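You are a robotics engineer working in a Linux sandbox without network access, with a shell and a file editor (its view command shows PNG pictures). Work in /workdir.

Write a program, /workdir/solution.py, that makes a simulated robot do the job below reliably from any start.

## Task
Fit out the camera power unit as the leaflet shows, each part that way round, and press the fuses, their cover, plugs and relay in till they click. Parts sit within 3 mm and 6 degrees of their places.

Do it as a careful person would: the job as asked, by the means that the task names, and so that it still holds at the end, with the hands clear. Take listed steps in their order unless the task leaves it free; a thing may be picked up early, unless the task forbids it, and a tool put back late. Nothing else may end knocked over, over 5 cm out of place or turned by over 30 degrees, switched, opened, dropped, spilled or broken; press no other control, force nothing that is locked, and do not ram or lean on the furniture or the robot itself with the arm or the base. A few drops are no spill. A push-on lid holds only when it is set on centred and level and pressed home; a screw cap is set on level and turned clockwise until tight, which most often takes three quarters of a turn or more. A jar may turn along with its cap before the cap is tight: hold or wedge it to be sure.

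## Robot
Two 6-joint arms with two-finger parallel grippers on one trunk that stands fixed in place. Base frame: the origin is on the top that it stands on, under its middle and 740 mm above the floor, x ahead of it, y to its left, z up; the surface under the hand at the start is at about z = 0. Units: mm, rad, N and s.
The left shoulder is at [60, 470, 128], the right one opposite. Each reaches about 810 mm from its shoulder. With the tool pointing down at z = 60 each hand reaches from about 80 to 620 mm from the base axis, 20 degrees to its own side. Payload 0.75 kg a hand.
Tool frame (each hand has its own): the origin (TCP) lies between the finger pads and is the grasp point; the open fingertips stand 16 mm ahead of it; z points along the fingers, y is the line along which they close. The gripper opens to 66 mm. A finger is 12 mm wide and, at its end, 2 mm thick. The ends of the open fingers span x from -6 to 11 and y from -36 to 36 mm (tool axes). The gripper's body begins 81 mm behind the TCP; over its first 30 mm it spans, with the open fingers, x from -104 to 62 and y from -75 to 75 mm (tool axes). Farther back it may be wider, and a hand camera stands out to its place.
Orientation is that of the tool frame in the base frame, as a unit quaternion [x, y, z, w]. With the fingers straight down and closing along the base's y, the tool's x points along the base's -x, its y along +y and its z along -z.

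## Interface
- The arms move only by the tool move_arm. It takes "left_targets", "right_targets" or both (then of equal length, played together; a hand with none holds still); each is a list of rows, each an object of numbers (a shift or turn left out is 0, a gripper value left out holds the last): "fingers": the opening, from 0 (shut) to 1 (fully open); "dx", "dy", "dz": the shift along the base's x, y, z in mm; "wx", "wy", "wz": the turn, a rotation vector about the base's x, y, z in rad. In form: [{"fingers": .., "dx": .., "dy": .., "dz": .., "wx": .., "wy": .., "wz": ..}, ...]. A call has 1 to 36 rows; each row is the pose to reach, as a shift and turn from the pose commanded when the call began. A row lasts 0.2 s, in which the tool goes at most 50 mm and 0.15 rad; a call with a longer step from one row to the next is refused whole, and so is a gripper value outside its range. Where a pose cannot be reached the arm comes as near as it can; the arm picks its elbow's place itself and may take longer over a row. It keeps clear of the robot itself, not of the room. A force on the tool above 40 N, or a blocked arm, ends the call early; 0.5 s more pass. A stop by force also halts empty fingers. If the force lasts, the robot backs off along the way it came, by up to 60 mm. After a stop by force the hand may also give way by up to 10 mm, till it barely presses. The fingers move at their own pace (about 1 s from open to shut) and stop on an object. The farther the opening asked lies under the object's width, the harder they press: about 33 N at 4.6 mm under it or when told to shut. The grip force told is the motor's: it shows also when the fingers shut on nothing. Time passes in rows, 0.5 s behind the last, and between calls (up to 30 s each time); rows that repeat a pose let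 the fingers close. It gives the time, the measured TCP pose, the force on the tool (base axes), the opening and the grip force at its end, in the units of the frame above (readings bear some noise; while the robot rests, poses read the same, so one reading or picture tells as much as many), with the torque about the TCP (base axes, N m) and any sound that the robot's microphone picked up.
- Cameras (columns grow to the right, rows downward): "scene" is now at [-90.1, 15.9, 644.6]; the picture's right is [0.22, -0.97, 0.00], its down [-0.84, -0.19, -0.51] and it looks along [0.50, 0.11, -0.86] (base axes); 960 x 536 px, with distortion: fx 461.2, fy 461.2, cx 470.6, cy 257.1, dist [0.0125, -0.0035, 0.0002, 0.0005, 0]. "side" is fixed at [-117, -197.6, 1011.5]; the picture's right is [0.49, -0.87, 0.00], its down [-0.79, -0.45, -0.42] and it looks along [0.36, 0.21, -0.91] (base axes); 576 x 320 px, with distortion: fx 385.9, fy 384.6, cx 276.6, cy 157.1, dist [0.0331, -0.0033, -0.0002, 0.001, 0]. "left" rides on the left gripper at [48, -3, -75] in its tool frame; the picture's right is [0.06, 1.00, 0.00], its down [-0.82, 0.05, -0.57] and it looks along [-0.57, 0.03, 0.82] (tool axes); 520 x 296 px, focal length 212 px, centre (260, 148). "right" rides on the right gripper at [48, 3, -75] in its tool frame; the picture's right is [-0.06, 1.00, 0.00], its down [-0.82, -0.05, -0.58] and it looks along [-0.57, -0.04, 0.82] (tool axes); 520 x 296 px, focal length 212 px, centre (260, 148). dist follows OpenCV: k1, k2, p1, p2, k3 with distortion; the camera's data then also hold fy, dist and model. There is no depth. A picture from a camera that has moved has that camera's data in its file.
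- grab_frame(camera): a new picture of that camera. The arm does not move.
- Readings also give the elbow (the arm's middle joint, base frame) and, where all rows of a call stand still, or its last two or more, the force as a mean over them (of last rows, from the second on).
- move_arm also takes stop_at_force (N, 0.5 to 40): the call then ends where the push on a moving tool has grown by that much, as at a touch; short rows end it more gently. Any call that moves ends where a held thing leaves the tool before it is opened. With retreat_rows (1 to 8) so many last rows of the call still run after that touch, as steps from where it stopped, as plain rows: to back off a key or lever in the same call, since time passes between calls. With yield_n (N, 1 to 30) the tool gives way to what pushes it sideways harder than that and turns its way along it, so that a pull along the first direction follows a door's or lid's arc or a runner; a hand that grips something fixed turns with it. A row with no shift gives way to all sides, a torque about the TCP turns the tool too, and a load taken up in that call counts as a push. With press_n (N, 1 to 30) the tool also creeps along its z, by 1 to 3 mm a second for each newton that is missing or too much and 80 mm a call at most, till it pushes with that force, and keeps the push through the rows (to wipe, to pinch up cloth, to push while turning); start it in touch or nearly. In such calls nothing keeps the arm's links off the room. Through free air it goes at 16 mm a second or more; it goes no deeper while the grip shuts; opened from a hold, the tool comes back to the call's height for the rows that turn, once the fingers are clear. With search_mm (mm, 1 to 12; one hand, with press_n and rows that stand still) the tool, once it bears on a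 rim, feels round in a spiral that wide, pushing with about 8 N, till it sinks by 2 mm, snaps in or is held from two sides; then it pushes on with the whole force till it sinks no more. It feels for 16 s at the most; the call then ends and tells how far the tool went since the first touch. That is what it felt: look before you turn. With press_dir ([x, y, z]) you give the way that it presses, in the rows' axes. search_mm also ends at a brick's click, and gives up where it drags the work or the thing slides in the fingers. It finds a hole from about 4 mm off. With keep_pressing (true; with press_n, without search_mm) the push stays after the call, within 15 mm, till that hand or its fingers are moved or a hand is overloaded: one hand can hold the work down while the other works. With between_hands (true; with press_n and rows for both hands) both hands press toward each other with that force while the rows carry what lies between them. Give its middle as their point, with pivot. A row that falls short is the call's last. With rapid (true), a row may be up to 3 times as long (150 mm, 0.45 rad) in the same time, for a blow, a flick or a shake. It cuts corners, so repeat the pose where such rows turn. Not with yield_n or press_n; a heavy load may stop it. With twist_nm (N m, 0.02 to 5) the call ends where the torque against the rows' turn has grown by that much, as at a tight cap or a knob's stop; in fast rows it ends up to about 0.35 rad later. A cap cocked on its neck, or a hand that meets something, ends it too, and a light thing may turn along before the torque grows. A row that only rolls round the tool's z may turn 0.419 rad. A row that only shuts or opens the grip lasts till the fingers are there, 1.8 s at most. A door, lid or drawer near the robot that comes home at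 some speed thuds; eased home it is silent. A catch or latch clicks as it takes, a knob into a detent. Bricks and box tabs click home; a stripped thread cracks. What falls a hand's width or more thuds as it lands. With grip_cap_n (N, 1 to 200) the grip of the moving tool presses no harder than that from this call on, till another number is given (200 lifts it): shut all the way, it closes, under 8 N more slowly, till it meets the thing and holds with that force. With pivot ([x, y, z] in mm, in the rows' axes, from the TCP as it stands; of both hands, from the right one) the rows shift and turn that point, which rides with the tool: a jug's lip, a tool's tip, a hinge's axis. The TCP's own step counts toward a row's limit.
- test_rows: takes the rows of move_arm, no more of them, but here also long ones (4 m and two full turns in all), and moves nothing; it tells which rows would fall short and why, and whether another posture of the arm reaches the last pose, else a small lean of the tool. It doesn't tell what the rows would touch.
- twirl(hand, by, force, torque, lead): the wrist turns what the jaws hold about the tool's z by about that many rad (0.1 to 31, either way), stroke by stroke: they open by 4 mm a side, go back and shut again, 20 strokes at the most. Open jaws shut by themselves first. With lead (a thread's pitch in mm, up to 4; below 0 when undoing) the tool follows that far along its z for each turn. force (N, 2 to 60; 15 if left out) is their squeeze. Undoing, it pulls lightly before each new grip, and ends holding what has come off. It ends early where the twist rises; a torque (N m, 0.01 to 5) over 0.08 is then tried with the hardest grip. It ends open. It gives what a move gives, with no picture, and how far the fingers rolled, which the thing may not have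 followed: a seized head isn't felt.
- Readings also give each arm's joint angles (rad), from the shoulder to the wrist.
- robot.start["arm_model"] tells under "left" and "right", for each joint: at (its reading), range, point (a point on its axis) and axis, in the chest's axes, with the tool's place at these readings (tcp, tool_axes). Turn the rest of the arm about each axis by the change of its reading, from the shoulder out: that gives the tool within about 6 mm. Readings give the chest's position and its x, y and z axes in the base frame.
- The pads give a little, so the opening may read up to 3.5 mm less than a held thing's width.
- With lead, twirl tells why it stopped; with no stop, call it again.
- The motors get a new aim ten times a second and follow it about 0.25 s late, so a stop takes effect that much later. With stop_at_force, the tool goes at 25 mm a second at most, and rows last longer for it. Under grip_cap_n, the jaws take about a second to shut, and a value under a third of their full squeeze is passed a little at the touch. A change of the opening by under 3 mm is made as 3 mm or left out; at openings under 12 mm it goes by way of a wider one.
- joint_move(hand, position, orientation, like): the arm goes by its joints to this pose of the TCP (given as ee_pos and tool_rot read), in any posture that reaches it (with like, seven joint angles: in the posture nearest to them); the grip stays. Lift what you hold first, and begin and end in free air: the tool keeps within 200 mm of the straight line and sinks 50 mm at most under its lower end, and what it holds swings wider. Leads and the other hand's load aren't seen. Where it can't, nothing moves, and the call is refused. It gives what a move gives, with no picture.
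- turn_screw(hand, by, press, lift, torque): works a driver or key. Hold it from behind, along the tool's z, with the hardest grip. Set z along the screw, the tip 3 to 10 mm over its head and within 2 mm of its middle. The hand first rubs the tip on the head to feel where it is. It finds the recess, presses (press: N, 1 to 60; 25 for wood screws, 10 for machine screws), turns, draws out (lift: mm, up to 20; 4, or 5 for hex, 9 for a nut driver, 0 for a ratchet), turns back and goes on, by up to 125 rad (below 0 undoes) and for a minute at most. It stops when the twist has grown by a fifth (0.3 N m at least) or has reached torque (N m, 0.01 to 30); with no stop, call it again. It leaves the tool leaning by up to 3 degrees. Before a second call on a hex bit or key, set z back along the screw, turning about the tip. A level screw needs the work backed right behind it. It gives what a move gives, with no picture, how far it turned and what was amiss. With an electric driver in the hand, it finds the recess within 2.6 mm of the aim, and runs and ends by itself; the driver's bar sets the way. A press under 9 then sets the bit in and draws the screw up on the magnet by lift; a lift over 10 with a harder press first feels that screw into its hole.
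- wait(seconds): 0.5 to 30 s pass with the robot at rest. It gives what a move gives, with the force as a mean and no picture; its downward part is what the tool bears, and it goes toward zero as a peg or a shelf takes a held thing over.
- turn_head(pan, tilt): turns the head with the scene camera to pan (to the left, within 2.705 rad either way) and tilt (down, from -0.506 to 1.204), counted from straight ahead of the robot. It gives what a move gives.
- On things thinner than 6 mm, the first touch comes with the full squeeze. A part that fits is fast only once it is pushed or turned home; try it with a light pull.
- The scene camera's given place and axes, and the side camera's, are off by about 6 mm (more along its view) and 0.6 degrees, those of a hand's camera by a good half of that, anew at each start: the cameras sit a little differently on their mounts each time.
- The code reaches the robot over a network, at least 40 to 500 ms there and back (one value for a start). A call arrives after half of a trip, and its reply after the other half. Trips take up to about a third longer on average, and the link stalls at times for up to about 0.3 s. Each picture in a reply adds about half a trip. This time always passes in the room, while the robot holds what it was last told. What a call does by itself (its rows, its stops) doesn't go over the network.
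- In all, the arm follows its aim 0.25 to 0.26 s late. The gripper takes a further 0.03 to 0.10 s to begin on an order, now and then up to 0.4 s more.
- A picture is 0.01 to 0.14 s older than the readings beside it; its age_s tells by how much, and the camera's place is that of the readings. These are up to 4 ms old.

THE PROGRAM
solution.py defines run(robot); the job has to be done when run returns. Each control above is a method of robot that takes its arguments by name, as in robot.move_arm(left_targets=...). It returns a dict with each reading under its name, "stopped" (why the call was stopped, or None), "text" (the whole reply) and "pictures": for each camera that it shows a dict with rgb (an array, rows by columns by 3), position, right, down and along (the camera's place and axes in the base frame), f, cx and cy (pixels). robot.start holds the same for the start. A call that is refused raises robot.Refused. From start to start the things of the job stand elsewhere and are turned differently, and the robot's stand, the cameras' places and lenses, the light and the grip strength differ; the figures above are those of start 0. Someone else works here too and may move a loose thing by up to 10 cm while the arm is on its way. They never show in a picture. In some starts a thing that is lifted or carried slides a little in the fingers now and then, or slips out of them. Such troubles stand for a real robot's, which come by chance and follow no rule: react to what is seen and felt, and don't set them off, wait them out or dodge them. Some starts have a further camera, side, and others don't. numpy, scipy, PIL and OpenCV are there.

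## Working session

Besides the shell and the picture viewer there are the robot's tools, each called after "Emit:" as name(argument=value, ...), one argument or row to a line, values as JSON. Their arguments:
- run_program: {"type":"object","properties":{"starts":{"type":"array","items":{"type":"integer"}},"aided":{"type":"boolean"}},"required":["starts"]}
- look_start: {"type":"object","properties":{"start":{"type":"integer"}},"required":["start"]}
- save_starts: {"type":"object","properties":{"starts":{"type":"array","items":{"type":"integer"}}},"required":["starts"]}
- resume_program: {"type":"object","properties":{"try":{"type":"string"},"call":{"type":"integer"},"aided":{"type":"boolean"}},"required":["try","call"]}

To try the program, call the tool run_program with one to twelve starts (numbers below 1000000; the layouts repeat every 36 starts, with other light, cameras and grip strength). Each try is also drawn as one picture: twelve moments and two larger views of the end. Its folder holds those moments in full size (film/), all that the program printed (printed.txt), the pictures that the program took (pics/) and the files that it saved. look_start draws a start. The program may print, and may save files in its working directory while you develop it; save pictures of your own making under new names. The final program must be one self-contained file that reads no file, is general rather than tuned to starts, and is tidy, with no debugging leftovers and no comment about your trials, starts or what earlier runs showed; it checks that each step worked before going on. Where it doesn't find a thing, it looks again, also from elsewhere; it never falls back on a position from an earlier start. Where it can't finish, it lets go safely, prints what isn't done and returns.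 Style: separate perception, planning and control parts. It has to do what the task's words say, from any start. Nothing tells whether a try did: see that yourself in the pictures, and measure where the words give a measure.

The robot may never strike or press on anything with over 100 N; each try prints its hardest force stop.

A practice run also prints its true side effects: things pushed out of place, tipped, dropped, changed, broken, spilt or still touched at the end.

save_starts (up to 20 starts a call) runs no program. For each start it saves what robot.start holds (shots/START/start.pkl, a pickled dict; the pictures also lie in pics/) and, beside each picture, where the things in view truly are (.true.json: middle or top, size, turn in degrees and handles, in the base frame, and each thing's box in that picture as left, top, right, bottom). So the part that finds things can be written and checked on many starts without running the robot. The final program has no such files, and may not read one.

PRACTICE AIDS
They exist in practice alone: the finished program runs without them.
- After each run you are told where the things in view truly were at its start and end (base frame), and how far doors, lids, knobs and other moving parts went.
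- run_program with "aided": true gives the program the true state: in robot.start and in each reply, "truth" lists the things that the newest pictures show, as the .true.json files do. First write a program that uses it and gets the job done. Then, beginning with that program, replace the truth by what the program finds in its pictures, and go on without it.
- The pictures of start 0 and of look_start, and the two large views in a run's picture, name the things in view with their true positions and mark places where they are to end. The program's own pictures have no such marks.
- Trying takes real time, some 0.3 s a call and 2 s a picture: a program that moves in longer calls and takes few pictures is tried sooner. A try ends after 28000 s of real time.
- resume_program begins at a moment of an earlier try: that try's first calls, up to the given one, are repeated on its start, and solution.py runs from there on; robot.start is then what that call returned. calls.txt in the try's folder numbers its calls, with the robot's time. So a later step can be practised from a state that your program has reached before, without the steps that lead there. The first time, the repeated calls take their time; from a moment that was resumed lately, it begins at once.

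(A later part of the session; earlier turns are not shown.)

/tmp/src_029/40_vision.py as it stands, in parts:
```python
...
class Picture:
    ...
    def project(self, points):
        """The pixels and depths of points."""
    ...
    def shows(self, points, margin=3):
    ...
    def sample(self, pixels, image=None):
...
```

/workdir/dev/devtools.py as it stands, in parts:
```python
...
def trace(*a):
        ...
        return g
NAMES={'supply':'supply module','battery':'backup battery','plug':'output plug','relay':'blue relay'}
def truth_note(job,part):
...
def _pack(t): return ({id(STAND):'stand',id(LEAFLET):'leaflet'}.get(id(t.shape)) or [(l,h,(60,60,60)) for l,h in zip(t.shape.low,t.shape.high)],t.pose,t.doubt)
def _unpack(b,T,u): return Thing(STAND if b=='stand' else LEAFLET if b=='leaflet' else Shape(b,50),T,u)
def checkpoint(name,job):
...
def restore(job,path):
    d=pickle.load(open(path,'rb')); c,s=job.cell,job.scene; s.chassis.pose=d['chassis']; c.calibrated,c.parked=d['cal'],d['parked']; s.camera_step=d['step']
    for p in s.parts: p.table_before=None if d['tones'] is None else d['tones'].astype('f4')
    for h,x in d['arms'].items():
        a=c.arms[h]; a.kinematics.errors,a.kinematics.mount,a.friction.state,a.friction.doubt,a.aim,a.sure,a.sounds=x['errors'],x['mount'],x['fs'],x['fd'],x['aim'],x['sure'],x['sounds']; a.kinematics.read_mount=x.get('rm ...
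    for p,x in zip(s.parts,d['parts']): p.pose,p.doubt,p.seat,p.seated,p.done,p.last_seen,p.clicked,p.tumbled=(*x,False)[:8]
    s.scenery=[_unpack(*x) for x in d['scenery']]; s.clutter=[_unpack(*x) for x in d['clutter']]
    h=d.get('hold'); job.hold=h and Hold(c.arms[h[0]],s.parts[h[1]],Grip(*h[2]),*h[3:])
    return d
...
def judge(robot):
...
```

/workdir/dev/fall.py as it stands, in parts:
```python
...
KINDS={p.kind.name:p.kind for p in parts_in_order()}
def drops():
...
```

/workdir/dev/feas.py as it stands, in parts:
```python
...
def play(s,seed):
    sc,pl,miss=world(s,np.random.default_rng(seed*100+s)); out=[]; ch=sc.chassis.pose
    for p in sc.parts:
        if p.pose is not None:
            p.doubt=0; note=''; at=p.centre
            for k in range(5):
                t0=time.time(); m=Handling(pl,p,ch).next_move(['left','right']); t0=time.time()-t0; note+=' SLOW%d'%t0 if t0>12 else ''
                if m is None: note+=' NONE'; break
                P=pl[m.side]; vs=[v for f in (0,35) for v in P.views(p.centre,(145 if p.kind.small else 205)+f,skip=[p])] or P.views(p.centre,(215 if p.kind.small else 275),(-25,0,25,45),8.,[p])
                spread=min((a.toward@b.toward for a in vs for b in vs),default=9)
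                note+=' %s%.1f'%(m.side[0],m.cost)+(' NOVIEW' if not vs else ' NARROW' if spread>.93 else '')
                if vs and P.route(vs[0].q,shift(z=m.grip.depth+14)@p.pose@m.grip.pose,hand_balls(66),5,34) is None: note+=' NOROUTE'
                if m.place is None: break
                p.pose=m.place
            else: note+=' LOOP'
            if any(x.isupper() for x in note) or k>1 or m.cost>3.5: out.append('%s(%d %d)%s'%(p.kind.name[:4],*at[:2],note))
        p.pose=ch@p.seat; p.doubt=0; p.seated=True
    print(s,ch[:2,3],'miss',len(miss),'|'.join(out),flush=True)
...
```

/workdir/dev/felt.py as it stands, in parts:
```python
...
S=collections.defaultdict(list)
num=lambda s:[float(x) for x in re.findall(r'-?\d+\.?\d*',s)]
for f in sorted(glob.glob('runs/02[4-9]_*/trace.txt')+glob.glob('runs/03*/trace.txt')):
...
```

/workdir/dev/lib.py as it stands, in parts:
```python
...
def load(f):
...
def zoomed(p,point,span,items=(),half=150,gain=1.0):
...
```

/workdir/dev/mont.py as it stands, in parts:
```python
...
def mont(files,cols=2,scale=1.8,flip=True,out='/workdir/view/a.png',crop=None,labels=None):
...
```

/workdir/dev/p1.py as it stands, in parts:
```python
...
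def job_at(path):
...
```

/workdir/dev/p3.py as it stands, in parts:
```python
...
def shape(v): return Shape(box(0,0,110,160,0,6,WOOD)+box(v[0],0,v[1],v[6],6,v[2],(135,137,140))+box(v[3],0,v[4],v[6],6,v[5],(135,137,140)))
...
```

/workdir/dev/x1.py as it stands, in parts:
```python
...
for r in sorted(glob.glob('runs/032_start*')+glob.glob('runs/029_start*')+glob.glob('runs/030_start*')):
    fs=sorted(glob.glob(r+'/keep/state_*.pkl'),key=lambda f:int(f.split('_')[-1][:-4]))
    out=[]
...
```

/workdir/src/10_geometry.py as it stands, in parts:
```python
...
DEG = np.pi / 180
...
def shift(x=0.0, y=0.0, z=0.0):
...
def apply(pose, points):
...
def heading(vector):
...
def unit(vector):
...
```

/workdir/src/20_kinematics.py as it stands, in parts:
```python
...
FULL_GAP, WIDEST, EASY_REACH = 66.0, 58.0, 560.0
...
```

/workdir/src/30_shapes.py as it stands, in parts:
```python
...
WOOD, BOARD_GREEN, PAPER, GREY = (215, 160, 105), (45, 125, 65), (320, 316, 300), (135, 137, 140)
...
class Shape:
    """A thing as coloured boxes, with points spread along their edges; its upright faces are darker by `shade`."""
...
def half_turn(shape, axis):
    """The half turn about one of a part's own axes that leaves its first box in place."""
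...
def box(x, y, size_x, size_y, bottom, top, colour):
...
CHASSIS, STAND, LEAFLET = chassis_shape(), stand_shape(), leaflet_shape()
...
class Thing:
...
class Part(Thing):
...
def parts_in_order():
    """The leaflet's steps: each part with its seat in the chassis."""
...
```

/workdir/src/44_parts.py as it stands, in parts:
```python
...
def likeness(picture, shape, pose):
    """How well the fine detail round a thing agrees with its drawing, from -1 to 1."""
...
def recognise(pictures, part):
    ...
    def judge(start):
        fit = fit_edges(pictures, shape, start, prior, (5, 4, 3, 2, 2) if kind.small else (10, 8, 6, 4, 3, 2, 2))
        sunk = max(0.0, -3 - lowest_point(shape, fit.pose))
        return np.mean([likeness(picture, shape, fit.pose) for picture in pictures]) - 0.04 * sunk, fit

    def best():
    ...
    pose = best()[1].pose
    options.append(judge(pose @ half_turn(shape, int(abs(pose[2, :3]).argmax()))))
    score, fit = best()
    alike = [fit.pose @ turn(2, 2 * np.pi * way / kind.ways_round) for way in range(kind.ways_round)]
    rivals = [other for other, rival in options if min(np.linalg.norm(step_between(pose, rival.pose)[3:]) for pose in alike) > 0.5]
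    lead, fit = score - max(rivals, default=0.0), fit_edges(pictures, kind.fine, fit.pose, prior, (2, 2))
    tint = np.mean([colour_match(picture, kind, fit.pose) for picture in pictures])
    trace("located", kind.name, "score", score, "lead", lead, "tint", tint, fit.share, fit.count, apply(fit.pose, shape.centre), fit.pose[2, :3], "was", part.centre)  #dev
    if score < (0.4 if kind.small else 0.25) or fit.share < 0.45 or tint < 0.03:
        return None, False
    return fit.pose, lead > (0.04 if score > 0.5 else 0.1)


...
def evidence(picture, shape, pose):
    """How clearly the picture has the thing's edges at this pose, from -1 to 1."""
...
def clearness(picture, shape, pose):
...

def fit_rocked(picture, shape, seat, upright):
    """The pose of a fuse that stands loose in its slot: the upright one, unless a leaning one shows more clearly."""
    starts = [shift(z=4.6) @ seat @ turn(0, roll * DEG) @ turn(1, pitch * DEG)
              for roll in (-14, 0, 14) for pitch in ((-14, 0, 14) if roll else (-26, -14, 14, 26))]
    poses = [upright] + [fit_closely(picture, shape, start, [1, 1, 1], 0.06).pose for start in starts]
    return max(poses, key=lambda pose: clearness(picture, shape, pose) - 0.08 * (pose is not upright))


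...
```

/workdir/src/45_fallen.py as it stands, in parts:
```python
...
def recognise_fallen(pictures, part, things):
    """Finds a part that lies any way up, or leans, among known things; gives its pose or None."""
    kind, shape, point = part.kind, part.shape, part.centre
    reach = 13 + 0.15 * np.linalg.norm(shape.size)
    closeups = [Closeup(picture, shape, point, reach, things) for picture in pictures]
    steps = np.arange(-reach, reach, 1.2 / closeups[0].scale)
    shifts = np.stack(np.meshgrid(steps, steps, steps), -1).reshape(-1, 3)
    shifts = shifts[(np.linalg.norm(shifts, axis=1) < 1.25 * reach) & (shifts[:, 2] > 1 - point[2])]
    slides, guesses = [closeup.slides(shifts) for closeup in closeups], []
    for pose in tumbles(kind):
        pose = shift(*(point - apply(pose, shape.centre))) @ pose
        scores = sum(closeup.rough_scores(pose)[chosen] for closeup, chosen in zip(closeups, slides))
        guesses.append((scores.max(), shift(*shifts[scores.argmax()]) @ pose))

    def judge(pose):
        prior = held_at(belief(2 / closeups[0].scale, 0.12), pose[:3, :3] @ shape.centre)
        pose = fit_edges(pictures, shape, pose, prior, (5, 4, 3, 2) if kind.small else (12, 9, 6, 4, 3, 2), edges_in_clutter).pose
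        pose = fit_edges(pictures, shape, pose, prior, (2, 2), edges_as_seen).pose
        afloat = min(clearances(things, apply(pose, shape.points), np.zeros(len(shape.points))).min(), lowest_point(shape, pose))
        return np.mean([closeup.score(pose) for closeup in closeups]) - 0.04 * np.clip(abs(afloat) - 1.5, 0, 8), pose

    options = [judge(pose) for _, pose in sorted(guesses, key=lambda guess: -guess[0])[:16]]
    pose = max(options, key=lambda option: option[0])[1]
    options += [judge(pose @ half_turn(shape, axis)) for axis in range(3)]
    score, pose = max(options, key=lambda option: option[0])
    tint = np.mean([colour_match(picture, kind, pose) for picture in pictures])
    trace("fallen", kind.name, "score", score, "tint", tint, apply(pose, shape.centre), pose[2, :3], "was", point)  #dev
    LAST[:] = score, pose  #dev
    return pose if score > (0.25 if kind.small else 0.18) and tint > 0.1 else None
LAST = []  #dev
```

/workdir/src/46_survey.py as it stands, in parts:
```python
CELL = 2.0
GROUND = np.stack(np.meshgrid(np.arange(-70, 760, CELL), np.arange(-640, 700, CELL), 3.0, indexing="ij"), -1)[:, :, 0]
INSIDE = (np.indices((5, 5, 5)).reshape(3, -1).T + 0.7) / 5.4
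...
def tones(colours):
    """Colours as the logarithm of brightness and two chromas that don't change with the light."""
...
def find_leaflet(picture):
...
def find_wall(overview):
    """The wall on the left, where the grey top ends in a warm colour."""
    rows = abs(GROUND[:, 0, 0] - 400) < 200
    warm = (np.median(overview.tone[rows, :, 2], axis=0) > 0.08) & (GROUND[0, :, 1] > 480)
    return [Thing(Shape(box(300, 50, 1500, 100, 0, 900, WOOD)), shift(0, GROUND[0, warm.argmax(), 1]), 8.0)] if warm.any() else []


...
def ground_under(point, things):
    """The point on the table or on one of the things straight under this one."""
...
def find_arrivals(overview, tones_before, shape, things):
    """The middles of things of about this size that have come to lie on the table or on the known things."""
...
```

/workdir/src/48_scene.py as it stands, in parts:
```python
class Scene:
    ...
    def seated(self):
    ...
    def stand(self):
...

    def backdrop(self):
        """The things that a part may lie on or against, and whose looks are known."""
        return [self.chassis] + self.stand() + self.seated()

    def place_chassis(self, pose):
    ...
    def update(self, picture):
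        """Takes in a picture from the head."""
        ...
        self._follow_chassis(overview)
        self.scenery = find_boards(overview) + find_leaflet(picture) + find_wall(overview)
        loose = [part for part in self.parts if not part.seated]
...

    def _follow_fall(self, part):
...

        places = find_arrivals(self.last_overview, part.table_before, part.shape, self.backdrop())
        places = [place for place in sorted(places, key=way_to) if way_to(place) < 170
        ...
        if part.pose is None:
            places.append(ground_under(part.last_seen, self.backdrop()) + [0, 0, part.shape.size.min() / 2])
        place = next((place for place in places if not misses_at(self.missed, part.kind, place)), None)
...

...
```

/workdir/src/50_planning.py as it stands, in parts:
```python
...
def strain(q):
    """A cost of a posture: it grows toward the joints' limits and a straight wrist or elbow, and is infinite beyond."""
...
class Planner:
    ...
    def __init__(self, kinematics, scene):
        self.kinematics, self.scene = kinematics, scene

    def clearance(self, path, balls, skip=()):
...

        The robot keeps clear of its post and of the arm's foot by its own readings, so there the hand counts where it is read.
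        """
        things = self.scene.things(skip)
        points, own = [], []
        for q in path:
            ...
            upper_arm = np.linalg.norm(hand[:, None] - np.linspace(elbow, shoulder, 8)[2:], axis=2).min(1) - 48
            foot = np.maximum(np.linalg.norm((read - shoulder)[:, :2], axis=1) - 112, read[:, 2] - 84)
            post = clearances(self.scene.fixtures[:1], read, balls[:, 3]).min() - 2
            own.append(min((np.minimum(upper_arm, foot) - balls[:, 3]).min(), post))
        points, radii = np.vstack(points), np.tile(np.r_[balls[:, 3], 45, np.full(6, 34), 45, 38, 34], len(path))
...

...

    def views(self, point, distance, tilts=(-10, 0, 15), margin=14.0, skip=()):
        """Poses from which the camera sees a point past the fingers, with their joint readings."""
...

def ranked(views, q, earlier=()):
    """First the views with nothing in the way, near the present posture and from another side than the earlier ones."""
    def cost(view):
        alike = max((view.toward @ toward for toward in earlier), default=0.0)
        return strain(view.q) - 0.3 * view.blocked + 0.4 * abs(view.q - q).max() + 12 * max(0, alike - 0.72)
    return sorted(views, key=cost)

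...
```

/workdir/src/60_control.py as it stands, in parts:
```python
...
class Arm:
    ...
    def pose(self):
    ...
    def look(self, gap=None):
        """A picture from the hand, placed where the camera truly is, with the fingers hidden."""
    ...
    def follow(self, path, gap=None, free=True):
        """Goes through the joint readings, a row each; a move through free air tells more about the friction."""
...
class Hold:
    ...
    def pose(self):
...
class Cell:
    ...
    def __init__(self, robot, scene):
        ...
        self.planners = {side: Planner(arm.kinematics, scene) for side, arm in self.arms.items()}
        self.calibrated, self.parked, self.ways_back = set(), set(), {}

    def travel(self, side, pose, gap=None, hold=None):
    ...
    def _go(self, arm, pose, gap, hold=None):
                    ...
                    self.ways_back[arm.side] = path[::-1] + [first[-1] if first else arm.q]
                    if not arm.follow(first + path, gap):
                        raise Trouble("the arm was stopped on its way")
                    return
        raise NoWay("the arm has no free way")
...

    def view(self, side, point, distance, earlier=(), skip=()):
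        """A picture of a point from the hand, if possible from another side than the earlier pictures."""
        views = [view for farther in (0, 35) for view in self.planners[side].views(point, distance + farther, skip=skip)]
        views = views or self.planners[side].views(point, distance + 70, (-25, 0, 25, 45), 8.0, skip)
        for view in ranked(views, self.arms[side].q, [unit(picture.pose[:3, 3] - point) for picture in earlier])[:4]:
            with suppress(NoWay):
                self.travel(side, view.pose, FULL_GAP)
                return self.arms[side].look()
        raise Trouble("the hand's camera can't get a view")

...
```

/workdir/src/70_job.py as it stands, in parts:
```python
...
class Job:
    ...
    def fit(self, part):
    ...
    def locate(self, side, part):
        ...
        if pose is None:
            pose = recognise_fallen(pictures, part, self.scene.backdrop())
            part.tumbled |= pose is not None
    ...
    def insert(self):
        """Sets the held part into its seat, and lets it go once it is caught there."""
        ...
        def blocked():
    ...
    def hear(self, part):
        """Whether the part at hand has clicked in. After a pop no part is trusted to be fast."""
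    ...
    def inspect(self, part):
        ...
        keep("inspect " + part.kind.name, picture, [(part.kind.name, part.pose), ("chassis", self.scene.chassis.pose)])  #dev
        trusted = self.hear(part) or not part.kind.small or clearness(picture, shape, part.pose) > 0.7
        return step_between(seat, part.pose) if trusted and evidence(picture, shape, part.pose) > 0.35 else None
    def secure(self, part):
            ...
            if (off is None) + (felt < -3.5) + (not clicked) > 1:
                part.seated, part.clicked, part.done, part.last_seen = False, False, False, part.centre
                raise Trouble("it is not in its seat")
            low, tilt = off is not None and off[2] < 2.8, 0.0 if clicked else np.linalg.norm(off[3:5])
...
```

```bash
cd /workdir; export OMP_NUM_THREADS=1; python3 - <<'E'
import pickle,numpy as np
R=pickle.load(open('dev/flip.pkl','rb')); np.set_printoptions(precision=2,suppress=True,linewidth=200)
for kind in ('fuse','battery'):
  S=[r for r in R if kind in r[1]]
  for r in sorted(S,key=lambda r:abs((r[3][0]-r[3][1]).mean(0)[:2].sum()))[:8 if kind=='fuse' else 1]: print(r[0],r[2],(r[3][0]-r[3][1]).mean(0)[:5],r[3][0].mean(0))
for kind in ('fuse','plug','relay','supply','battery'):
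  S=[r for r in R if kind in r[1]]; best=np.array([max(r[3][0].mean(0),r[3][1].mean(0),key=lambda v:v[:2].sum()) for r in S]); print(kind,'sum',np.percentile(best[:,:2].sum(1),[0,1,5,50]),'like',np.percentile(best[:,0],[0,1,5,50]),'ev',np.percentile(best[:,1],[0,1,5,50]))
E
python3 dev/kv.py runs/032_start30 220 4 1 9 10 11 12
```

```text
runs/029_start11/keep/084_look_pink_fuse.pkl False [ 0.   -0.03 -0.03  0.04  0.02] [0.4  0.3  0.3  0.57 0.56 0.04]
runs/029_start11/keep/115_look_pink_fuse.pkl False [-0.   -0.03 -0.02  0.02  0.01] [0.39 0.3  0.31 0.56 0.54 0.04]
runs/032_start30/keep/134_look_orange_fuse.pkl True [-0.02  0.1   0.17  0.12  0.2 ] [ 0.19  0.26  0.36 -0.09  0.11  0.29]
runs/032_start30/keep/181_look_red_fuse.pkl False [-0.02  0.21  0.24  0.35  0.36] [0.57 0.53 0.53 1.28 1.29 0.87]
runs/029_start5/keep/023_look_purple_fuse.pkl False [-0.05 -0.15 -0.14 -0.12 -0.12] [ 0.01 -0.02 -0.04 -0.12 -0.15  0.  ]
runs/032_start30/keep/193_look_red_fuse.pkl False [-0.03  0.22  0.22  0.35  0.36] [0.56 0.54 0.54 1.27 1.27 0.85]
runs/032_start30/keep/205_look_red_fuse.pkl False [-0.01  0.21  0.23  0.35  0.37] [0.58 0.53 0.53 1.28 1.29 0.89]
runs/032_start30/keep/169_look_red_fuse.pkl False [-0.01  0.22  0.25  0.37  0.37] [0.58 0.54 0.54 1.29 1.3  0.86]
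runs/029_start12/keep/023_look_battery.pkl True [ 0.02 -0.02 -0.04  0.16  0.14] [0.36 0.45 0.44 0.82 0.8  0.71]
fuse sum [0.19 0.72 1.1  1.3 ] like [0.06 0.32 0.51 0.65] ev [0.13 0.45 0.54 0.64]
plug sum [0.64 0.7  0.94 1.42] like [0.26 0.32 0.37 0.73] ev [0.36 0.37 0.57 0.7 ]
relay sum [1.33 1.35 1.4  1.5 ] like [0.67 0.67 0.69 0.74] ev [0.65 0.67 0.69 0.76]
supply sum [0.23 0.26 0.78 1.01] like [0.09 0.11 0.33 0.43] ev [0.14 0.15 0.41 0.58]
battery sum [0.75 0.79 1.08 1.32] like [0.33 0.34 0.46 0.63] ev [0.42 0.45 0.61 0.69]
```

View /workdir/view/a.png

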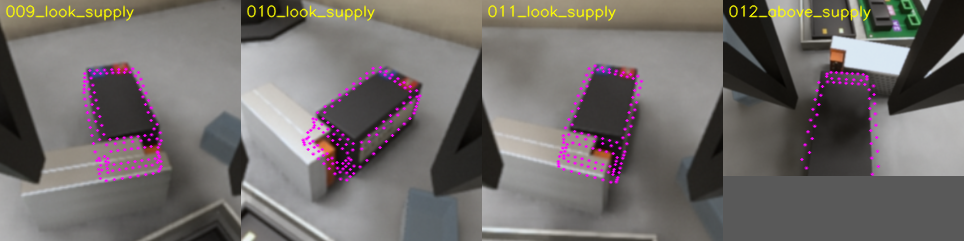

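```bash
cd /workdir; rm -rf /tmp/src_032; cp -r src /tmp/src_032; grep -h 'blocked' runs/0[12]*/trace.txt runs/03[01]*/trace.txt 2>/dev/null | cut -c14-150 | sort | uniq -c | sort -rn | head -5; python3 - <<'E'
import sys; sys.path.insert(0,'dev'); from ed import sub
sub('46_survey.py','np.arange(-640, 700, CELL)','np.arange(-640, 800, CELL)')
sub('46_survey.py','''    """The wall on the left, where the grey top ends in a warm colour."""''','''    """The wall on the left, where the grey top ends in a warm colour; unseen, it is taken to be right by the arm's foot."""''')
sub('46_survey.py','''    return [Thing(Shape(box(300, 50, 1500, 100, 0, 900, WOOD)), shift(0, GROUND[0, warm.argmax(), 1]), 8.0)] if warm.any() else []''',
'''    return Thing(Shape(box(300, 50, 1500, 100, 0, 900, WOOD)), shift(0, GROUND[0, warm.argmax(), 1] if warm.any() else 575), 8.0)''')
sub('48_scene.py','find_leaflet(picture) + find_wall(overview)','find_leaflet(picture) + [find_wall(overview)]')
sub('50_planning.py','axis=1) - 112, read[:, 2] - 84)','axis=1) - 109, read[:, 2] - 82)')
# bumps
sub('50_planning.py','''        self.kinematics, self.scene = kinematics, scene
''','''        self.kinematics, self.scene, self.bumps = kinematics, scene, []
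''')
sub('50_planning.py','''so there the hand counts where it is read.
''','''so there the hand counts where it is read.
        A posture in which the arm has met something unseen counts as blocked.
''')
sub('50_planning.py','''            own.append(min((np.minimum(upper_arm, foot) - balls[:, 3]).min(), post))''','''            own.append(min((np.minimum(upper_arm, foot) - balls[:, 3]).min(), post, *(120 * abs(q - bump).max() - 8 for bump in self.bumps)))''')
sub('60_control.py','''                    if not arm.follow(first + path, gap):
''','''                    if not arm.follow(first + path, gap):
                        planner.bumps += [arm.q] * ("blocked" in str(arm.reply["stopped"]))
''')
# views
sub('50_planning.py','''def ranked(views, q, earlier=()):
    """First the views with nothing in the way, near the present posture and from another side than the earlier ones."""
    def cost(view):
        alike = max((view.toward @ toward for toward in earlier), default=0.0)
        return strain(view.q) - 0.3 * view.blocked + 0.4 * abs(view.q - q).max() + 12 * max(0, alike - 0.72)
    return sorted(views, key=cost)''','''def view_cost(view, q, partners, earlier):
    """Least for a view with nothing in the way, near the present posture, well apart from its partners and not had before."""
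    alike = max((view.toward @ toward for toward in partners), default=0.0)
    repeats = sum(max(0, 20 * (view.toward @ toward - 0.95)) for toward in earlier)
    return strain(view.q) - 0.3 * view.blocked + 0.4 * abs(view.q - q).max() + 12 * max(0, alike - 0.72) + 2 * repeats''')
sub('60_control.py','''    def view(self, side, point, distance, earlier=(), skip=()):
        """A picture of a point from the hand, if possible from another side than the earlier pictures."""
        views = [view for farther in (0, 35) for view in self.planners[side].views(point, distance + farther, skip=skip)]
        views = views or self.planners[side].views(point, distance + 70, (-25, 0, 25, 45), 8.0, skip)
        for view in ranked(views, self.arms[side].q, [unit(picture.pose[:3, 3] - point) for picture in earlier])[:4]:
            with suppress(NoWay):
                self.travel(side, view.pose, FULL_GAP)
                return self.arms[side].look()
''','''    def view(self, side, point, distance, partners=(), skip=()):
        """A picture of a point from the hand, if possible from another side than its partners and any earlier ones."""
        planner, arm = self.planners[side], self.arms[side]
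        partners = [unit(picture.pose[:3, 3] - point) for picture in partners]
        earlier = [toward for other, toward in self.sights if np.linalg.norm(other - point) < 15]
        options = [(view_cost(view, arm.q, partners, earlier) + cost, view)
                   for farther, tilts, margin, cost in ((0, (-10, 0, 15), 14, 0), (35, (-10, 0, 15), 14, 0), (70, (-25, 0, 25, 45), 8, 2.5))
                   for view in planner.views(point, distance + farther, tilts, margin, skip)]
        for _, view in sorted(options, key=lambda option: option[0])[:6]:
            with suppress(NoWay):
                self.travel(side, view.pose, FULL_GAP)
                self.sights.append((point, view.toward))
                return arm.look()
''')
sub('60_control.py','self.calibrated, self.parked, self.ways_back = set(), set(), {}','self.calibrated, self.parked, self.ways_back, self.sights = set(), set(), {}, []')
sub('50_planning.py','def views(self, point, distance, tilts=(-10, 0, 15), margin=14.0, skip=()):','def views(self, point, distance, tilts, margin, skip=()):')
# recognise
sub('44_parts.py','return np.mean([likeness(picture, shape, fit.pose) for picture in pictures]) - 0.04 * sunk, fit','return np.mean([clearness(picture, shape, fit.pose) for picture in pictures]) - 0.08 * sunk, fit')
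sub('44_parts.py','''    if score < (0.4 if kind.small else 0.25) or fit.share < 0.45 or tint < 0.03:
        return None, False
    return fit.pose, lead > (0.04 if score > 0.5 else 0.1)''','''    if score < (0.8 if kind.small else 0.6) or fit.share < 0.45 or tint < 0.03:
        return None, False
    return fit.pose, lead > (0.07 if score > 1.0 else 0.2)''')
E
cat dev/fh.py | head -60; cat dev/fall.py | head -40
```

```text
"""fh.py kinds/ids [P=..]  -> evaluates recognise_fallen"""
from fall import *
from multiprocessing import Pool
DD=pickle.load(open('dev/drops.pkl','rb'))
for a in sys.argv[2:]:
    k,v=a.split('='); P[k]=eval(v)
def setup(i):
    d=DD[i]; pics=[load(f)['p'] for f in d['files']]; kind=KINDS[d['name']]
    things=[Thing(CHASSIS,d['chassis'])]+[Thing(KINDS[n].shape,T) for n,T in d['seated']]
    part=Part(kind.shape,shift(*(d['c']+np.clip(d['aim']-d['c'],-8,8)-kind.shape.centre)),kind=kind,tumbled=True); return d,pics,part,things
def errs(d,part,pose):
    tilt=np.degrees(np.arccos(np.clip(pose[2,2],-1,1))); return np.linalg.norm(apply(pose,part.shape.centre)-d['c']),tilt-d['true']['tilt']
def one(i):
    d,pics,part,things=setup(i); t=time.time()
    if len(pics)<2: return i,0,None,99,0,0,99
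    s,pose=recognise_fallen(pics,part,things)[:2]; e,a=errs(d,part,pose)
    first=next((k for k,(_,T) in enumerate(ROUGH) if errs(d,part,T)[0]<3.5 and abs(errs(d,part,T)[1])<22),99)
    return i,s,pose,e,a,time.time()-t,first
if __name__=='__main__':
    w=sys.argv[1]
    ids=[int(x) for x in w.split(',')] if w[0].isdigit() else [i for i,d in enumerate(DD) if d['inside'] and (w=='all' or (w=='large' and not KINDS[d['name']].small) or d['name'].endswith(w))]
    with Pool(2) as p: R=p.map(one,ids,1)
    ok=[r[3]<2.6 and abs(r[4])<13 for r in R]
    print(sum(ok),'of',len(R),'time %.1f'%np.mean([r[5] for r in R]),'good scores',np.sort([r[1] for r,o in zip(R,ok) if o]).round(2)[:6])
    print('bad',' | '.join('%d s%.2f e%.1f a%d r%d'%(r[0],r[1],r[3],r[4],r[6]) for r,o in zip(R,ok) if not o))
    old=pickle.load(open('dev/fh.pkl','rb')) if os.path.exists('dev/fh.pkl') else {}
    old.update({r[0]:r for r in R}); pickle.dump(old,open('dev/fh.pkl','wb'))
from p1 import *
VERBOSE[0]=False
KINDS={p.kind.name:p.kind for p in parts_in_order()}
def drops():
    out=[]
    for run in sorted(glob.glob('runs/030_start*')):
        g={}
        for f in sorted(glob.glob(run+'/keep/*fallen*')):
            d=pickle.load(open(f,'rb')); g.setdefault(d['survey'],[]).append(f); meta=d
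            if len(g[d['survey']])==1: out.append(dict(run=run,files=g[d['survey']],name=d['items'][0][0],**{k:d[k] for k in ('chassis','frame','true','survey','at','aim','seated')}))
    for d in out: d['c']=apply(d['frame'],d['true']['centre']); d['local']=apply(inverse(d['chassis']),d['c']); d['inside']=bool(np.all(abs(d['local'][:2])<(103,128)))
    return out
if __name__=='__main__':
    DD=drops(); pickle.dump(DD,open('dev/drops.pkl','wb'))
    for name in ('supply','battery','fuse cover','relay','plug','fuse'):
        print(name,[ '%d:%d,%d,%d t%d d%d'%(i,*d['local'],d['true']['tilt'],np.linalg.norm((d['at']-d['c'])[:2])) for i,d in enumerate(DD) if (name in d['name'] and (name!='fuse' or 'cover' not in d['name'])) and d['inside']], 'outside',sum(name in d['name'] and not d['inside'] for d in DD))
    print(DD[0]['true'])
```

```bash
cd /workdir; export OMP_NUM_THREADS=1; python3 - <<'E'
import sys; sys.path.insert(0,'dev'); from ed import sub
sub('45_fallen.py','''    options = [judge(pose) for _, pose in sorted(guesses, key=lambda guess: -guess[0])[:16]]
    pose = max(options, key=lambda option: option[0])[1]
    options += [judge(pose @ half_turn(shape, axis)) for axis in range(3)]
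    score, pose = max(options, key=lambda option: option[0])
''','''    options = [judge(pose) for _, pose in sorted(guesses, key=lambda guess: -guess[0])[:16]]
    score, pose = max(options, key=lambda option: option[0])
    options = [(score, pose)] + [judge(pose @ half_turn(shape, axis)) for axis in range(3)]
    score, pose = max(options, key=lambda option: option[0] + LW[0] * sum(likeness(picture, shape, option[1]) for picture in pictures))
''')
sub('45_fallen.py','LAST = []  #dev','LAST = []  #dev\nLW = [1.0]')
sub('48_scene.py','''    def backdrop(self):
        """The things that a part may lie on or against, and whose looks are known."""
        return [self.chassis] + self.stand() + self.seated()
''','''    def backdrop(self, part):
        """The things that a part may lie on or against, and whose looks are known."""
        others = [other for other in self.parts if other is not part and other.pose is not None and (other.seated or not other.tumbled)]
        return [self.chassis] + self.stand() + others
''')
sub('48_scene.py','find_arrivals(self.last_overview, part.table_before, part.shape, self.backdrop())','find_arrivals(self.last_overview, part.table_before, part.shape, self.backdrop(part))')
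sub('48_scene.py','ground_under(part.last_seen, self.backdrop())','ground_under(part.last_seen, self.backdrop(part))')
sub('70_job.py','self.scene.backdrop())','self.scene.backdrop(part))')
sub('../dev/devtools.py',"p.table_before=None if d['tones'] is None else d['tones'].astype('f4')","p.table_before=None if d['tones'] is None else np.pad(d['tones'].astype('f4'),((0,0),(0,GROUND.shape[1]-d['tones'].shape[1]),(0,0)))")
E
cat > dev/fh2.py <<'E'
from fall import *
from multiprocessing import Pool
DD=pickle.load(open('dev/drops.pkl','rb'))
def wrap(a): return (a+180)%360-180
def one(i):
    d=DD[i]; pics=[load(f)['p'] for f in d['files']]; kind=KINDS[d['name']]
    things=[Thing(CHASSIS,d['chassis'])]+[Thing(KINDS[n].shape,T) for n,T in d['seated']]
    if len(pics)<2: return
    part=Part(kind.shape,shift(*(d['c']+np.clip(d['aim']-d['c'],-8,8)-kind.shape.centre)),kind=kind,tumbled=True)
    out=[]
    for w in WS:
        LW[0]=w; recognise_fallen(pics,part,things); s,pose=LAST
        tilt=np.degrees(np.arccos(np.clip(pose[2,2],-1,1))); e=np.linalg.norm(apply(pose,part.shape.centre)-d['c']); a=tilt-d['true']['tilt']
        y=wrap(heading(pose[:3,0])/DEG-d['true']['yaw']-(180 if d['name']=='supply' else 0)) if d['name'] in('supply','battery') and d['true']['tilt']<45 else 0
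        if kind.hollow: a=min(abs(a),abs(180-tilt-d['true']['tilt']))
        out.append((s,e,a,y))
    return i,d['name'],d['inside'],out
WS=[float(x) for x in sys.argv[1:]]
if __name__=='__main__':
    with Pool(2) as p: R=[r for r in p.map(one,range(len(DD)),1) if r]
    for k,w in enumerate(WS):
        bad=[r for r in R if r[3][k][1]>3.5 or abs(r[3][k][2])>15 or abs(r[3][k][3])>20]
        print(w,len(R)-len(bad),'of',len(R),' | '.join('%d %s in%d s%.2f e%.1f a%d y%d'%(r[0],r[1][:6],r[2],*r[3][k]) for r in bad))
E
time python3 dev/fh2.py 0 1
```

```text
0.0 99 of 99 
1.0 98 of 99 78 pink f in1 s0.25 e5.3 a-61 y0Traceback (most recent call last):
  File "<stdin>", line 23, in <module>
  File "/workdir/dev/ed.py", line 3, in sub
    s=open(f).read(); assert s.count(a)==1,(f,a,s.count(a)); open(f,'w').write(s.replace(a,b))
      ~~~~^^^
FileNotFoundError: [Errno 2] No such file or directory: '../dev/devtools.py'

real	5m36.520s
user	11m2.242s
sys	0m3.558s
```

```bash
cd /workdir; export OMP_NUM_THREADS=1; sed -i "s/p.table_before=None if d\['tones'\] is None else d\['tones'\].astype('f4')/p.table_before=None if d['tones'] is None else np.pad(d['tones'].astype('f4'),((0,0),(0,GROUND.shape[1]-d['tones'].shape[1]),(0,0)))/" dev/devtools.py; grep -c 'np.pad' dev/devtools.py
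cat > dev/fr.py <<'E'
"""fr.py run keep-number(of 'fallen' line) ... : replays recognise_fallen"""
from p1 import *
import re
def replay(run,N):
    lines=open(run+'/trace.txt').read().splitlines(); l=next(l for l in lines if l.split()[2]==str(N) and ' fallen ' in l); call=int(l.split()[1])
    was=np.array([float(x) for x in re.findall(r'-?\d+\.?\d*',l.split('was')[1])])
    st=max((s for s in glob.glob(run+'/keep/state_*') if int(s.split('_')[-1][:-4])<=call),key=lambda s:int(s.split('_')[-1][:-4])); j=job_at(st)
    ds=[load(glob.glob(f'{run}/keep/{n:03d}_look*')[0]) for n in (N+1,N+2,N+3)]; name=ds[0]['items'][0][0]
    part=next(p for p in j.scene.parts if p.kind.name==name and not p.seated); part.pose=shift(*(was-part.shape.centre))
    return j,part,ds
if __name__=='__main__':
    ims=[]
    for a in sys.argv[1:]:
        run,N=a.split(':'); j,part,ds=replay('runs/'+run,int(N)); pics=[d['p'] for d in ds]
        for w in (0,1):
            LW[0]=w; recognise_fallen(pics,part,j.scene.backdrop(part))
        NM={'supply':'supply module','battery':'backup battery','plug':'output plug','relay':'blue relay'}
        print([(t['centre'],t['yaw'],t['tilt']) for t in ds[0]['truth'] if t['name']==NM.get(part.kind.name,part.kind.name)],heading(LAST[1][:3,0])*57)
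        ims+=[zoomed(p,apply(LAST[1],part.shape.centre),1.6*np.linalg.norm(part.shape.size),[(part.shape,LAST[1])],100) for p in pics]
    mont(ims,6,1,False)
E
python3 dev/fr.py 032_start6:24 032_start6:31 032_start6:37 032_start6:46 032_start30:8 032_start34:17
```

```text
1
fallen battery score 1.0227757891019185 tint 0.3932512165174669 [376.98 288.68  48.55] [-1.    0.01 -0.01] was [394.9 302.7  23.8]
fallen battery score 0.9931943416595459 tint 0.4027056698175539 [377.   288.92  48.54] [1.   0.01 0.01] was [394.9 302.7  23.8]
[([376.0, 286.0, 49.0], -86.0, 90)] -125.04649434116781
fallen battery score 0.9819634159406027 tint 0.5460657605070145 [376.03 294.8   48.68] [-1.    0.   -0.01] was [394.5 308.4  23.8]
fallen battery score 0.9523850282033285 tint 0.5403474203346735 [376.16 295.11  48.64] [1.   0.01 0.01] was [394.5 308.4  23.8]
[([375.0, 292.0, 49.0], -86.0, 90)] -120.96813263520403
fallen battery score 1.1021316647529602 tint 0.5401114813230191 [118.32 160.17  25.97] [-0. -0.  1.] was [120.  160.   26.1]
fallen battery score 0.9404483437538147 tint 0.5281666296875722 [118.3  160.17  25.75] [ 0. -0. -1.] was [120.  160.   26.1]
[([116.0, 161.0, 26.0], 179.0, 180)] 179.0610820962533
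fallen battery score 1.115355670452118 tint 0.5278853042686577 [119.01 159.82  26.  ] [-0.01 -0.01  1.  ] was [118.2 162.4  23.8]
fallen battery score 0.972858726978302 tint 0.5197509273188783 [118.94 159.81  25.8 ] [ 0.   -0.01 -1.  ] was [118.2 162.4  23.8]
[] -179.0616518378387Traceback (most recent call last):
  File "/workdir/dev/fr.py", line 14, in <module>
    run,N=a.split(':'); j,part,ds=replay('runs/'+run,int(N)); pics=[d['p'] for d in ds]
                                  ~~~~~~^^^^^^^^^^^^^^^^^^^^
  File "/workdir/dev/fr.py", line 7, in replay
    st=max((s for s in glob.glob(run+'/keep/state_*') if int(s.split('_')[-1][:-4])<=call),key=lambda s:int(s.split('_')[-1][:-4])); j=job_at(st)
                                                                                                                                       ~~~~~~^^^^
  File "/workdir/dev/p1.py", line 7, in job_at
    j=Job(FakeRobot()); restore(j,path); return j
                        ~~~~~~~^^^^^^^^
  File "<string>", line 16, in restore
  File "<string>", line 2, in _unpack
  File "/workdir/src/30_shapes.py", line 36, in __init__
    self.points, self.tangents = np.vstack(points), np.vstack(tangents)
                                 ~~~~~~~~~^^^^^^^^
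    return _nx.concatenate(arrs, 0, dtype=dtype, casting=casting)
           ~~~~~~~~~~~~~~~^^^^^^^^^^^^^^^^^^^^^^^^^^^^^^^^^^^^^^^
ValueError: need at least one array to concatenate
```

View /workdir/view/a.png

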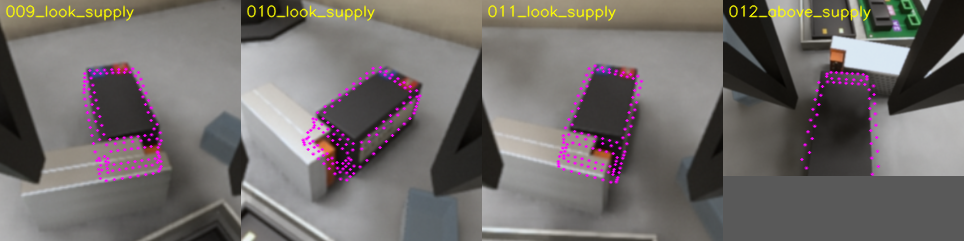

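```bash
cd /workdir; export OMP_NUM_THREADS=1; sed -i 's/else Shape(b,50),T,u)/else Shape(b,20),T,u)/' dev/devtools.py; python3 dev/fr.py 032_start30:8 032_start30:26 032_start34:17
```

```text
fallen supply score 0.3988957703113556 tint 0.9163514280729342 [333.33 276.92  26.97] [ 0.   -1.    0.03] was [372.6 295.7  21.2]
fallen supply score 0.3988957703113556 tint 0.9163514280729342 [333.33 276.92  26.97] [ 0.   -1.    0.03] was [372.6 295.7  21.2]
[([332.0, 275.0, 26.0], 166.0, 90)] -12.938709751555457
fallen supply score 0.3979695538679759 tint 0.8945756570812177 [333.4  277.08  26.92] [ 0.   -1.    0.03] was [372.6 295.7  21.2]
fallen supply score 0.3979695538679759 tint 0.8945756570812177 [333.4  277.08  26.92] [ 0.   -1.    0.03] was [372.6 295.7  21.2]
[([332.0, 275.0, 26.0], 166.0, 90)] -12.931738358834496
fallen battery score 1.0138947168986003 tint 0.689530532157859 [306.7  -77.11  25.1 ] [-0. -0. -1.] was [306.3 -75.7  26.1]
fallen battery score 1.0138947168986003 tint 0.689530532157859 [306.7  -77.11  25.1 ] [-0. -0. -1.] was [306.3 -75.7  26.1]
[([318.0, -76.0, 26.0], 175.0, 180)] -4.817057783592036
```

View /workdir/view/a.png

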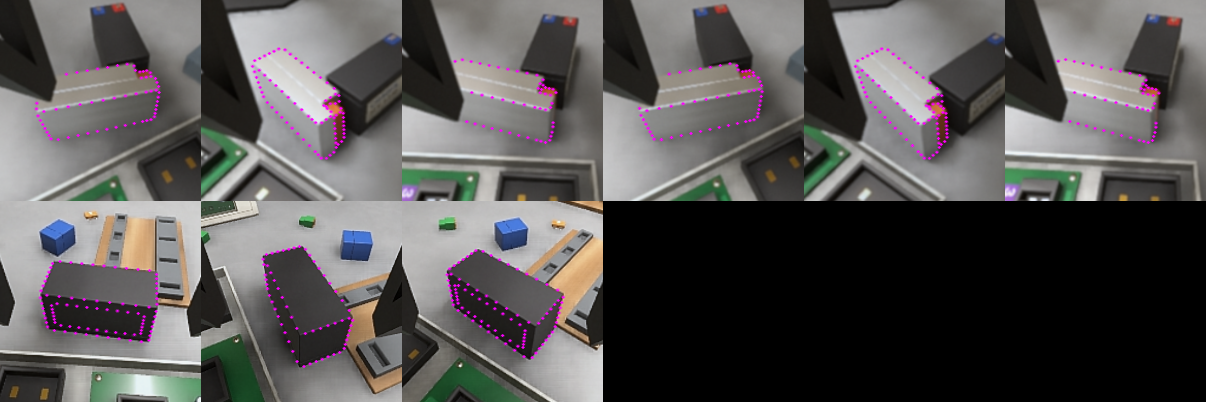

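```bash
cd /workdir; export OMP_NUM_THREADS=1; cat > dev/x3.py <<'E'
from lib import *
K={p.kind.name:p.kind for p in parts_in_order()}; NM={'supply':'supply module','battery':'backup battery','relay':'blue relay'}
for name in NM:
    out=[]
    for f in sorted(glob.glob(f'runs/0[23]*/keep/*inspect_{name}*')):
        d=load(f); T=d['items'][0][1]; sh=K[name].shape; p=d['p']
        ts=[t for t in d['truth'] or [] if t['name']==NM[name]]
        if evidence(p,K[name].fine,T)<.35: continue
        l=[likeness(p,sh,T)]+[likeness(p,sh,T@half_turn(sh,a)) for a in range(3)]
        out.append((l[0]-max(l[1:] if name!='relay' else l[1:3]),l[0],f[5:25],ts and (ts[0]['yaw'],ts[0]['tilt'])))
    print(name,len(out),np.percentile([o[0] for o in out],[5,50]))
    for o in sorted(out,key=lambda o:o[0])[:7]: print('  %.2f %.2f'%o[:2],*o[2:])
E
python3 dev/x3.py
```

```text
supply 76 [0.12 0.15]
  0.10 0.45 028_start14/keep/172 (-90.0, 0)
  0.11 0.48 028_start3/keep/185_ (-90.0, 0)
  0.11 0.47 024_start5/keep/170_ (-90.0, 0)
  0.12 0.48 029_start8/keep/185_ (-90.0, 0)
  0.12 0.48 028_start1/keep/187_ (-90.0, 0)
  0.12 0.47 024_start8/keep/168_ (-90.0, 0)
  0.12 0.47 028_start4/keep/175_ (-90.0, 0)
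battery 73 [0.02 0.12]
  -0.06 0.15 032_start6/keep/055_ (90.0, 180)
  0.00 0.23 028_start14/keep/173 (-90.0, 0)
  0.01 0.22 029_start9/keep/184_ (-90.0, 0)
  0.02 0.14 021_start0/keep/019_ (-90.0, 0)
  0.02 0.13 028_start3/keep/186_ (-90.0, 0)
  0.03 0.15 028_start4/keep/176_ (-90.0, 0)
  0.04 0.27 028_start14/keep/019 (-90.0, 0)
relay 64 [-0.01  0.26]
  -0.02 0.24 023_start4/keep/163_ (-180.0, 69)
  -0.01 0.17 023_start4/keep/181_ (180.0, 67)
  -0.01 0.16 023_start4/keep/169_ (180.0, 66)
  -0.01 0.15 023_start4/keep/170_ (-180.0, 67)
  -0.01 0.21 023_start4/keep/161_ (180.0, 68)
  -0.01 0.21 023_start4/keep/162_ (180.0, 69)
  -0.01 0.10 023_start4/keep/171_ (180.0, 67)
```

```bash
cd /workdir; export OMP_NUM_THREADS=1; cat > dev/x3.py <<'E'
from lib import *
K={p.kind.name:p.kind for p in parts_in_order()}; NM={'supply':'supply module','battery':'backup battery'}
def marks_show(picture, shape, pose):
    colours = tones(shape.colours)[:, 1:]
    vivid = np.flatnonzero(np.linalg.norm(colours, axis=1) > 0.5)
    points = apply(pose, shape.low[vivid, None] + (shape.high - shape.low)[vivid, None] * INSIDE)
    along = np.einsum("bpc,bc->bp", tones(picture.sample(picture.project(points)[0]))[..., 1:], unit(colours[vivid]))
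    return along[picture.shows(points)].mean() if picture.shows(points).any() else 9, picture.shows(points).mean()
for name in NM:
    out=[]
    for f in sorted(glob.glob(f'runs/0[23]*/keep/*inspect_{name}*')):
        d=load(f); T=d['items'][0][1]; sh=K[name].shape; p=d['p']
        ts=[t for t in d['truth'] or [] if t['name']==NM[name]]
        if evidence(p,K[name].fine,T)<.35: continue
        out.append((*marks_show(p,sh,T),marks_show(p,sh,T@half_turn(sh,2))[0],f[5:25],ts and (ts[0]['yaw'],ts[0]['tilt'])))
    print(name,len(out),np.percentile([o[0] for o in out],[5,50]),np.percentile([o[2] for o in out],[50,95,100]),np.percentile([o[1] for o in out],[0,5,50]))
    for o in sorted(out,key=lambda o:o[0])[:5]: print('  %.2f %.2f %.2f'%o[:3],*o[3:])
E
python3 dev/x3.py
```

```text
supply 76 [0.72 0.8 ] [0.04 0.06 0.07] [0.81 0.9  0.99]
  0.69 0.99 0.04 028_start1/keep/010_ (-90.0, 0)
  0.70 0.95 0.01 028_start1/keep/187_ (-90.0, 0)
  0.72 0.90 0.02 021_start5/keep/020_ (-90.0, 0)
  0.72 0.99 0.03 021_start0/keep/010_ (-90.0, 0)
  0.72 1.00 0.06 029_start12/keep/019 (-90.0, 0)
battery 73 [0.35 0.7 ] [0.03 0.1  0.12] [0.7  0.75 0.96]
  -0.00 1.00 0.02 032_start6/keep/055_ (90.0, 180)
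  0.31 1.00 0.01 030_start18/keep/030 (-90.0, 0)
  0.33 1.00 0.12 028_start14/keep/173 (-90.0, 0)
  0.35 1.00 0.01 030_start23/keep/025 (-90.0, 0)
  0.36 0.80 0.10 029_start9/keep/184_ (-90.0, 0)
```

```bash
cd /workdir; export OMP_NUM_THREADS=1; python3 - <<'E'
import sys; sys.path.insert(0,'dev'); from ed import sub
sub('45_fallen.py','''    score, pose = max(options, key=lambda option: option[0] + LW[0] * sum(likeness(picture, shape, option[1]) for picture in pictures))
''','''    score, pose = max(options, key=lambda option: option[0] + sum(likeness(picture, shape, option[1]) for picture in pictures) * (not kind.thin))
''')
sub('45_fallen.py','\nLW = [1.0]','')
sub('44_parts.py','''def fit_rocked(''','''def marks_show(picture, shape, pose):
    """Whether the thing's vivid marks, such as its terminals, are where this pose has them."""
    chromas = tones(shape.colours)[:, 1:]
    vivid = np.linalg.norm(chromas, axis=1) > 0.5
    points = apply(pose, shape.low[vivid, None] + (shape.high - shape.low)[vivid, None] * INSIDE)
    seen = np.sum(tones(picture.sample(picture.project(points)[0]))[..., 1:] * unit(chromas[vivid, None]), axis=2)
    return np.sum((seen - 0.18) * picture.shows(points)) >= 0


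def fit_rocked(''')
sub('70_job.py','''trusted = self.hear(part) or not part.kind.small or clearness(picture, shape, part.pose) > 0.7''','''trusted = self.hear(part) or (clearness(picture, shape, part.pose) > 0.7 if part.kind.small else marks_show(picture, shape, part.pose))''')
sub('70_job.py','''                part.seated, part.clicked, part.done, part.last_seen = False, False, False, part.centre
''','''                part.seated = part.clicked = part.done = False
                part.tumbled, part.last_seen = True, part.centre
''')
E
sed -i 's/LW\[0\]=w; //' dev/fr.py dev/fh2.py; sed -i 's/for w in (0,1):/for w in (1,):/' dev/fr.py
sed -i 's/P.views(p.centre,(145 if p.kind.small else 205)+f,skip=\[p\])/P.views(p.centre,(145 if p.kind.small else 205)+f,(-10,0,15),14,[p])/' dev/feas.py
python3 - <<'E'
import sys; sys.path.insert(0,'dev')
from lib import *
K={p.kind.name:p.kind for p in parts_in_order()}
for f in ['runs/032_start6/keep/055_inspect_battery.pkl']+glob.glob('runs/032_start27/keep/*inspect_[bs]*')+glob.glob('runs/032_start27/keep/*inspect_fuse_cover*'):
    d=load(f); print(f,marks_show(d['p'],K[d['items'][0][0]].fine,d['items'][0][1]))
E
(python3 dev/feas.py 1 $(seq 0 17) > /tmp/f1.txt 2>&1 &  python3 dev/feas.py 1 $(seq 18 35) > /tmp/f2.txt 2>&1; wait); cat /tmp/f1.txt /tmp/f2.txt | cut -c1-250
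```

```text
runs/032_start6/keep/055_inspect_battery.pkl False
runs/032_start27/keep/017_inspect_supply.pkl True
runs/032_start27/keep/033_inspect_battery.pkl True
runs/032_start27/keep/111_inspect_fuse_cover.pkl True
runs/032_start27/keep/112_inspect_fuse_cover.pkl True
0 [313. 100.] miss 0 
1 [313. 100.] miss 0 
2 [313. 200.] miss 0 
3 [313. 100.] miss 0 pink(455 -65) r1.6 l1.4 NOROUTE|oran(381 -78) r1.5 l1.5 NOROUTE
4 [263. 150.] miss 0 
5 [313. 200.] miss 0 
6 [313. 100.] miss 0 
7 [313. 100.] miss 0 
8 [313. 100.] miss 0 
9 [313. 100.] miss 0 oran(490 -9) l1.9 NARROW l0.5
10 [313. 100.] miss 0 
11 [313. 100.] miss 0 pink(472 -4) l1.3 NARROW l0.4
12 [313. 100.] miss 0 
13 [313. 100.] miss 0 plug(443 9) r1.4 NARROW l0.6
14 [313. 100.] miss 0 
15 [313. 100.] miss 0 plug(469 26) r2.1 NARROW l0.7
16 [313. 100.] miss 0 plug(475 -151) l1.2 NARROW
17 [313. 100.] miss 0 
18 [313. 100.] miss 0 plug(506 17) l1.8 NARROW l0.6
19 [313. 100.] miss 0 
20 [313. 100.] miss 0 
21 [313. 150.] miss 0 plug(473 -1) r1.8 NOROUTE l0.6|rela(481 80) l0.4 NOROUTE l0.0
22 [313. 100.] miss 0 
23 [313. 100.] miss 0 fuse(576 346) l8.7
24 [313. 100.] miss 0 plug(459 11) r1.1 NARROW l0.0
25 [313. 100.] miss 0 plug(463 -3) l1.7 NARROW
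26 [313. 100.] miss 0 purp(468 14) r1.6 NARROW l0.0|red (337 -285) r4.4 l4.4
27 [313. 100.] miss 0 
28 [313. 200.] miss 0 plug(181 -165) l0.6 NARROW
29 [313. 100.] miss 0 
30 [313. 100.] miss 0 
31 [313. 200.] miss 0 plug(408 107) l7.7
32 [313. 100.] miss 0 
33 [313. 200.] miss 0 oran(89 -66) l0.3 NARROW
34 [313. 100.] miss 0 plug(504 -8) l1.9 NARROW l0.7
35 [263. 150.] miss 0 
```

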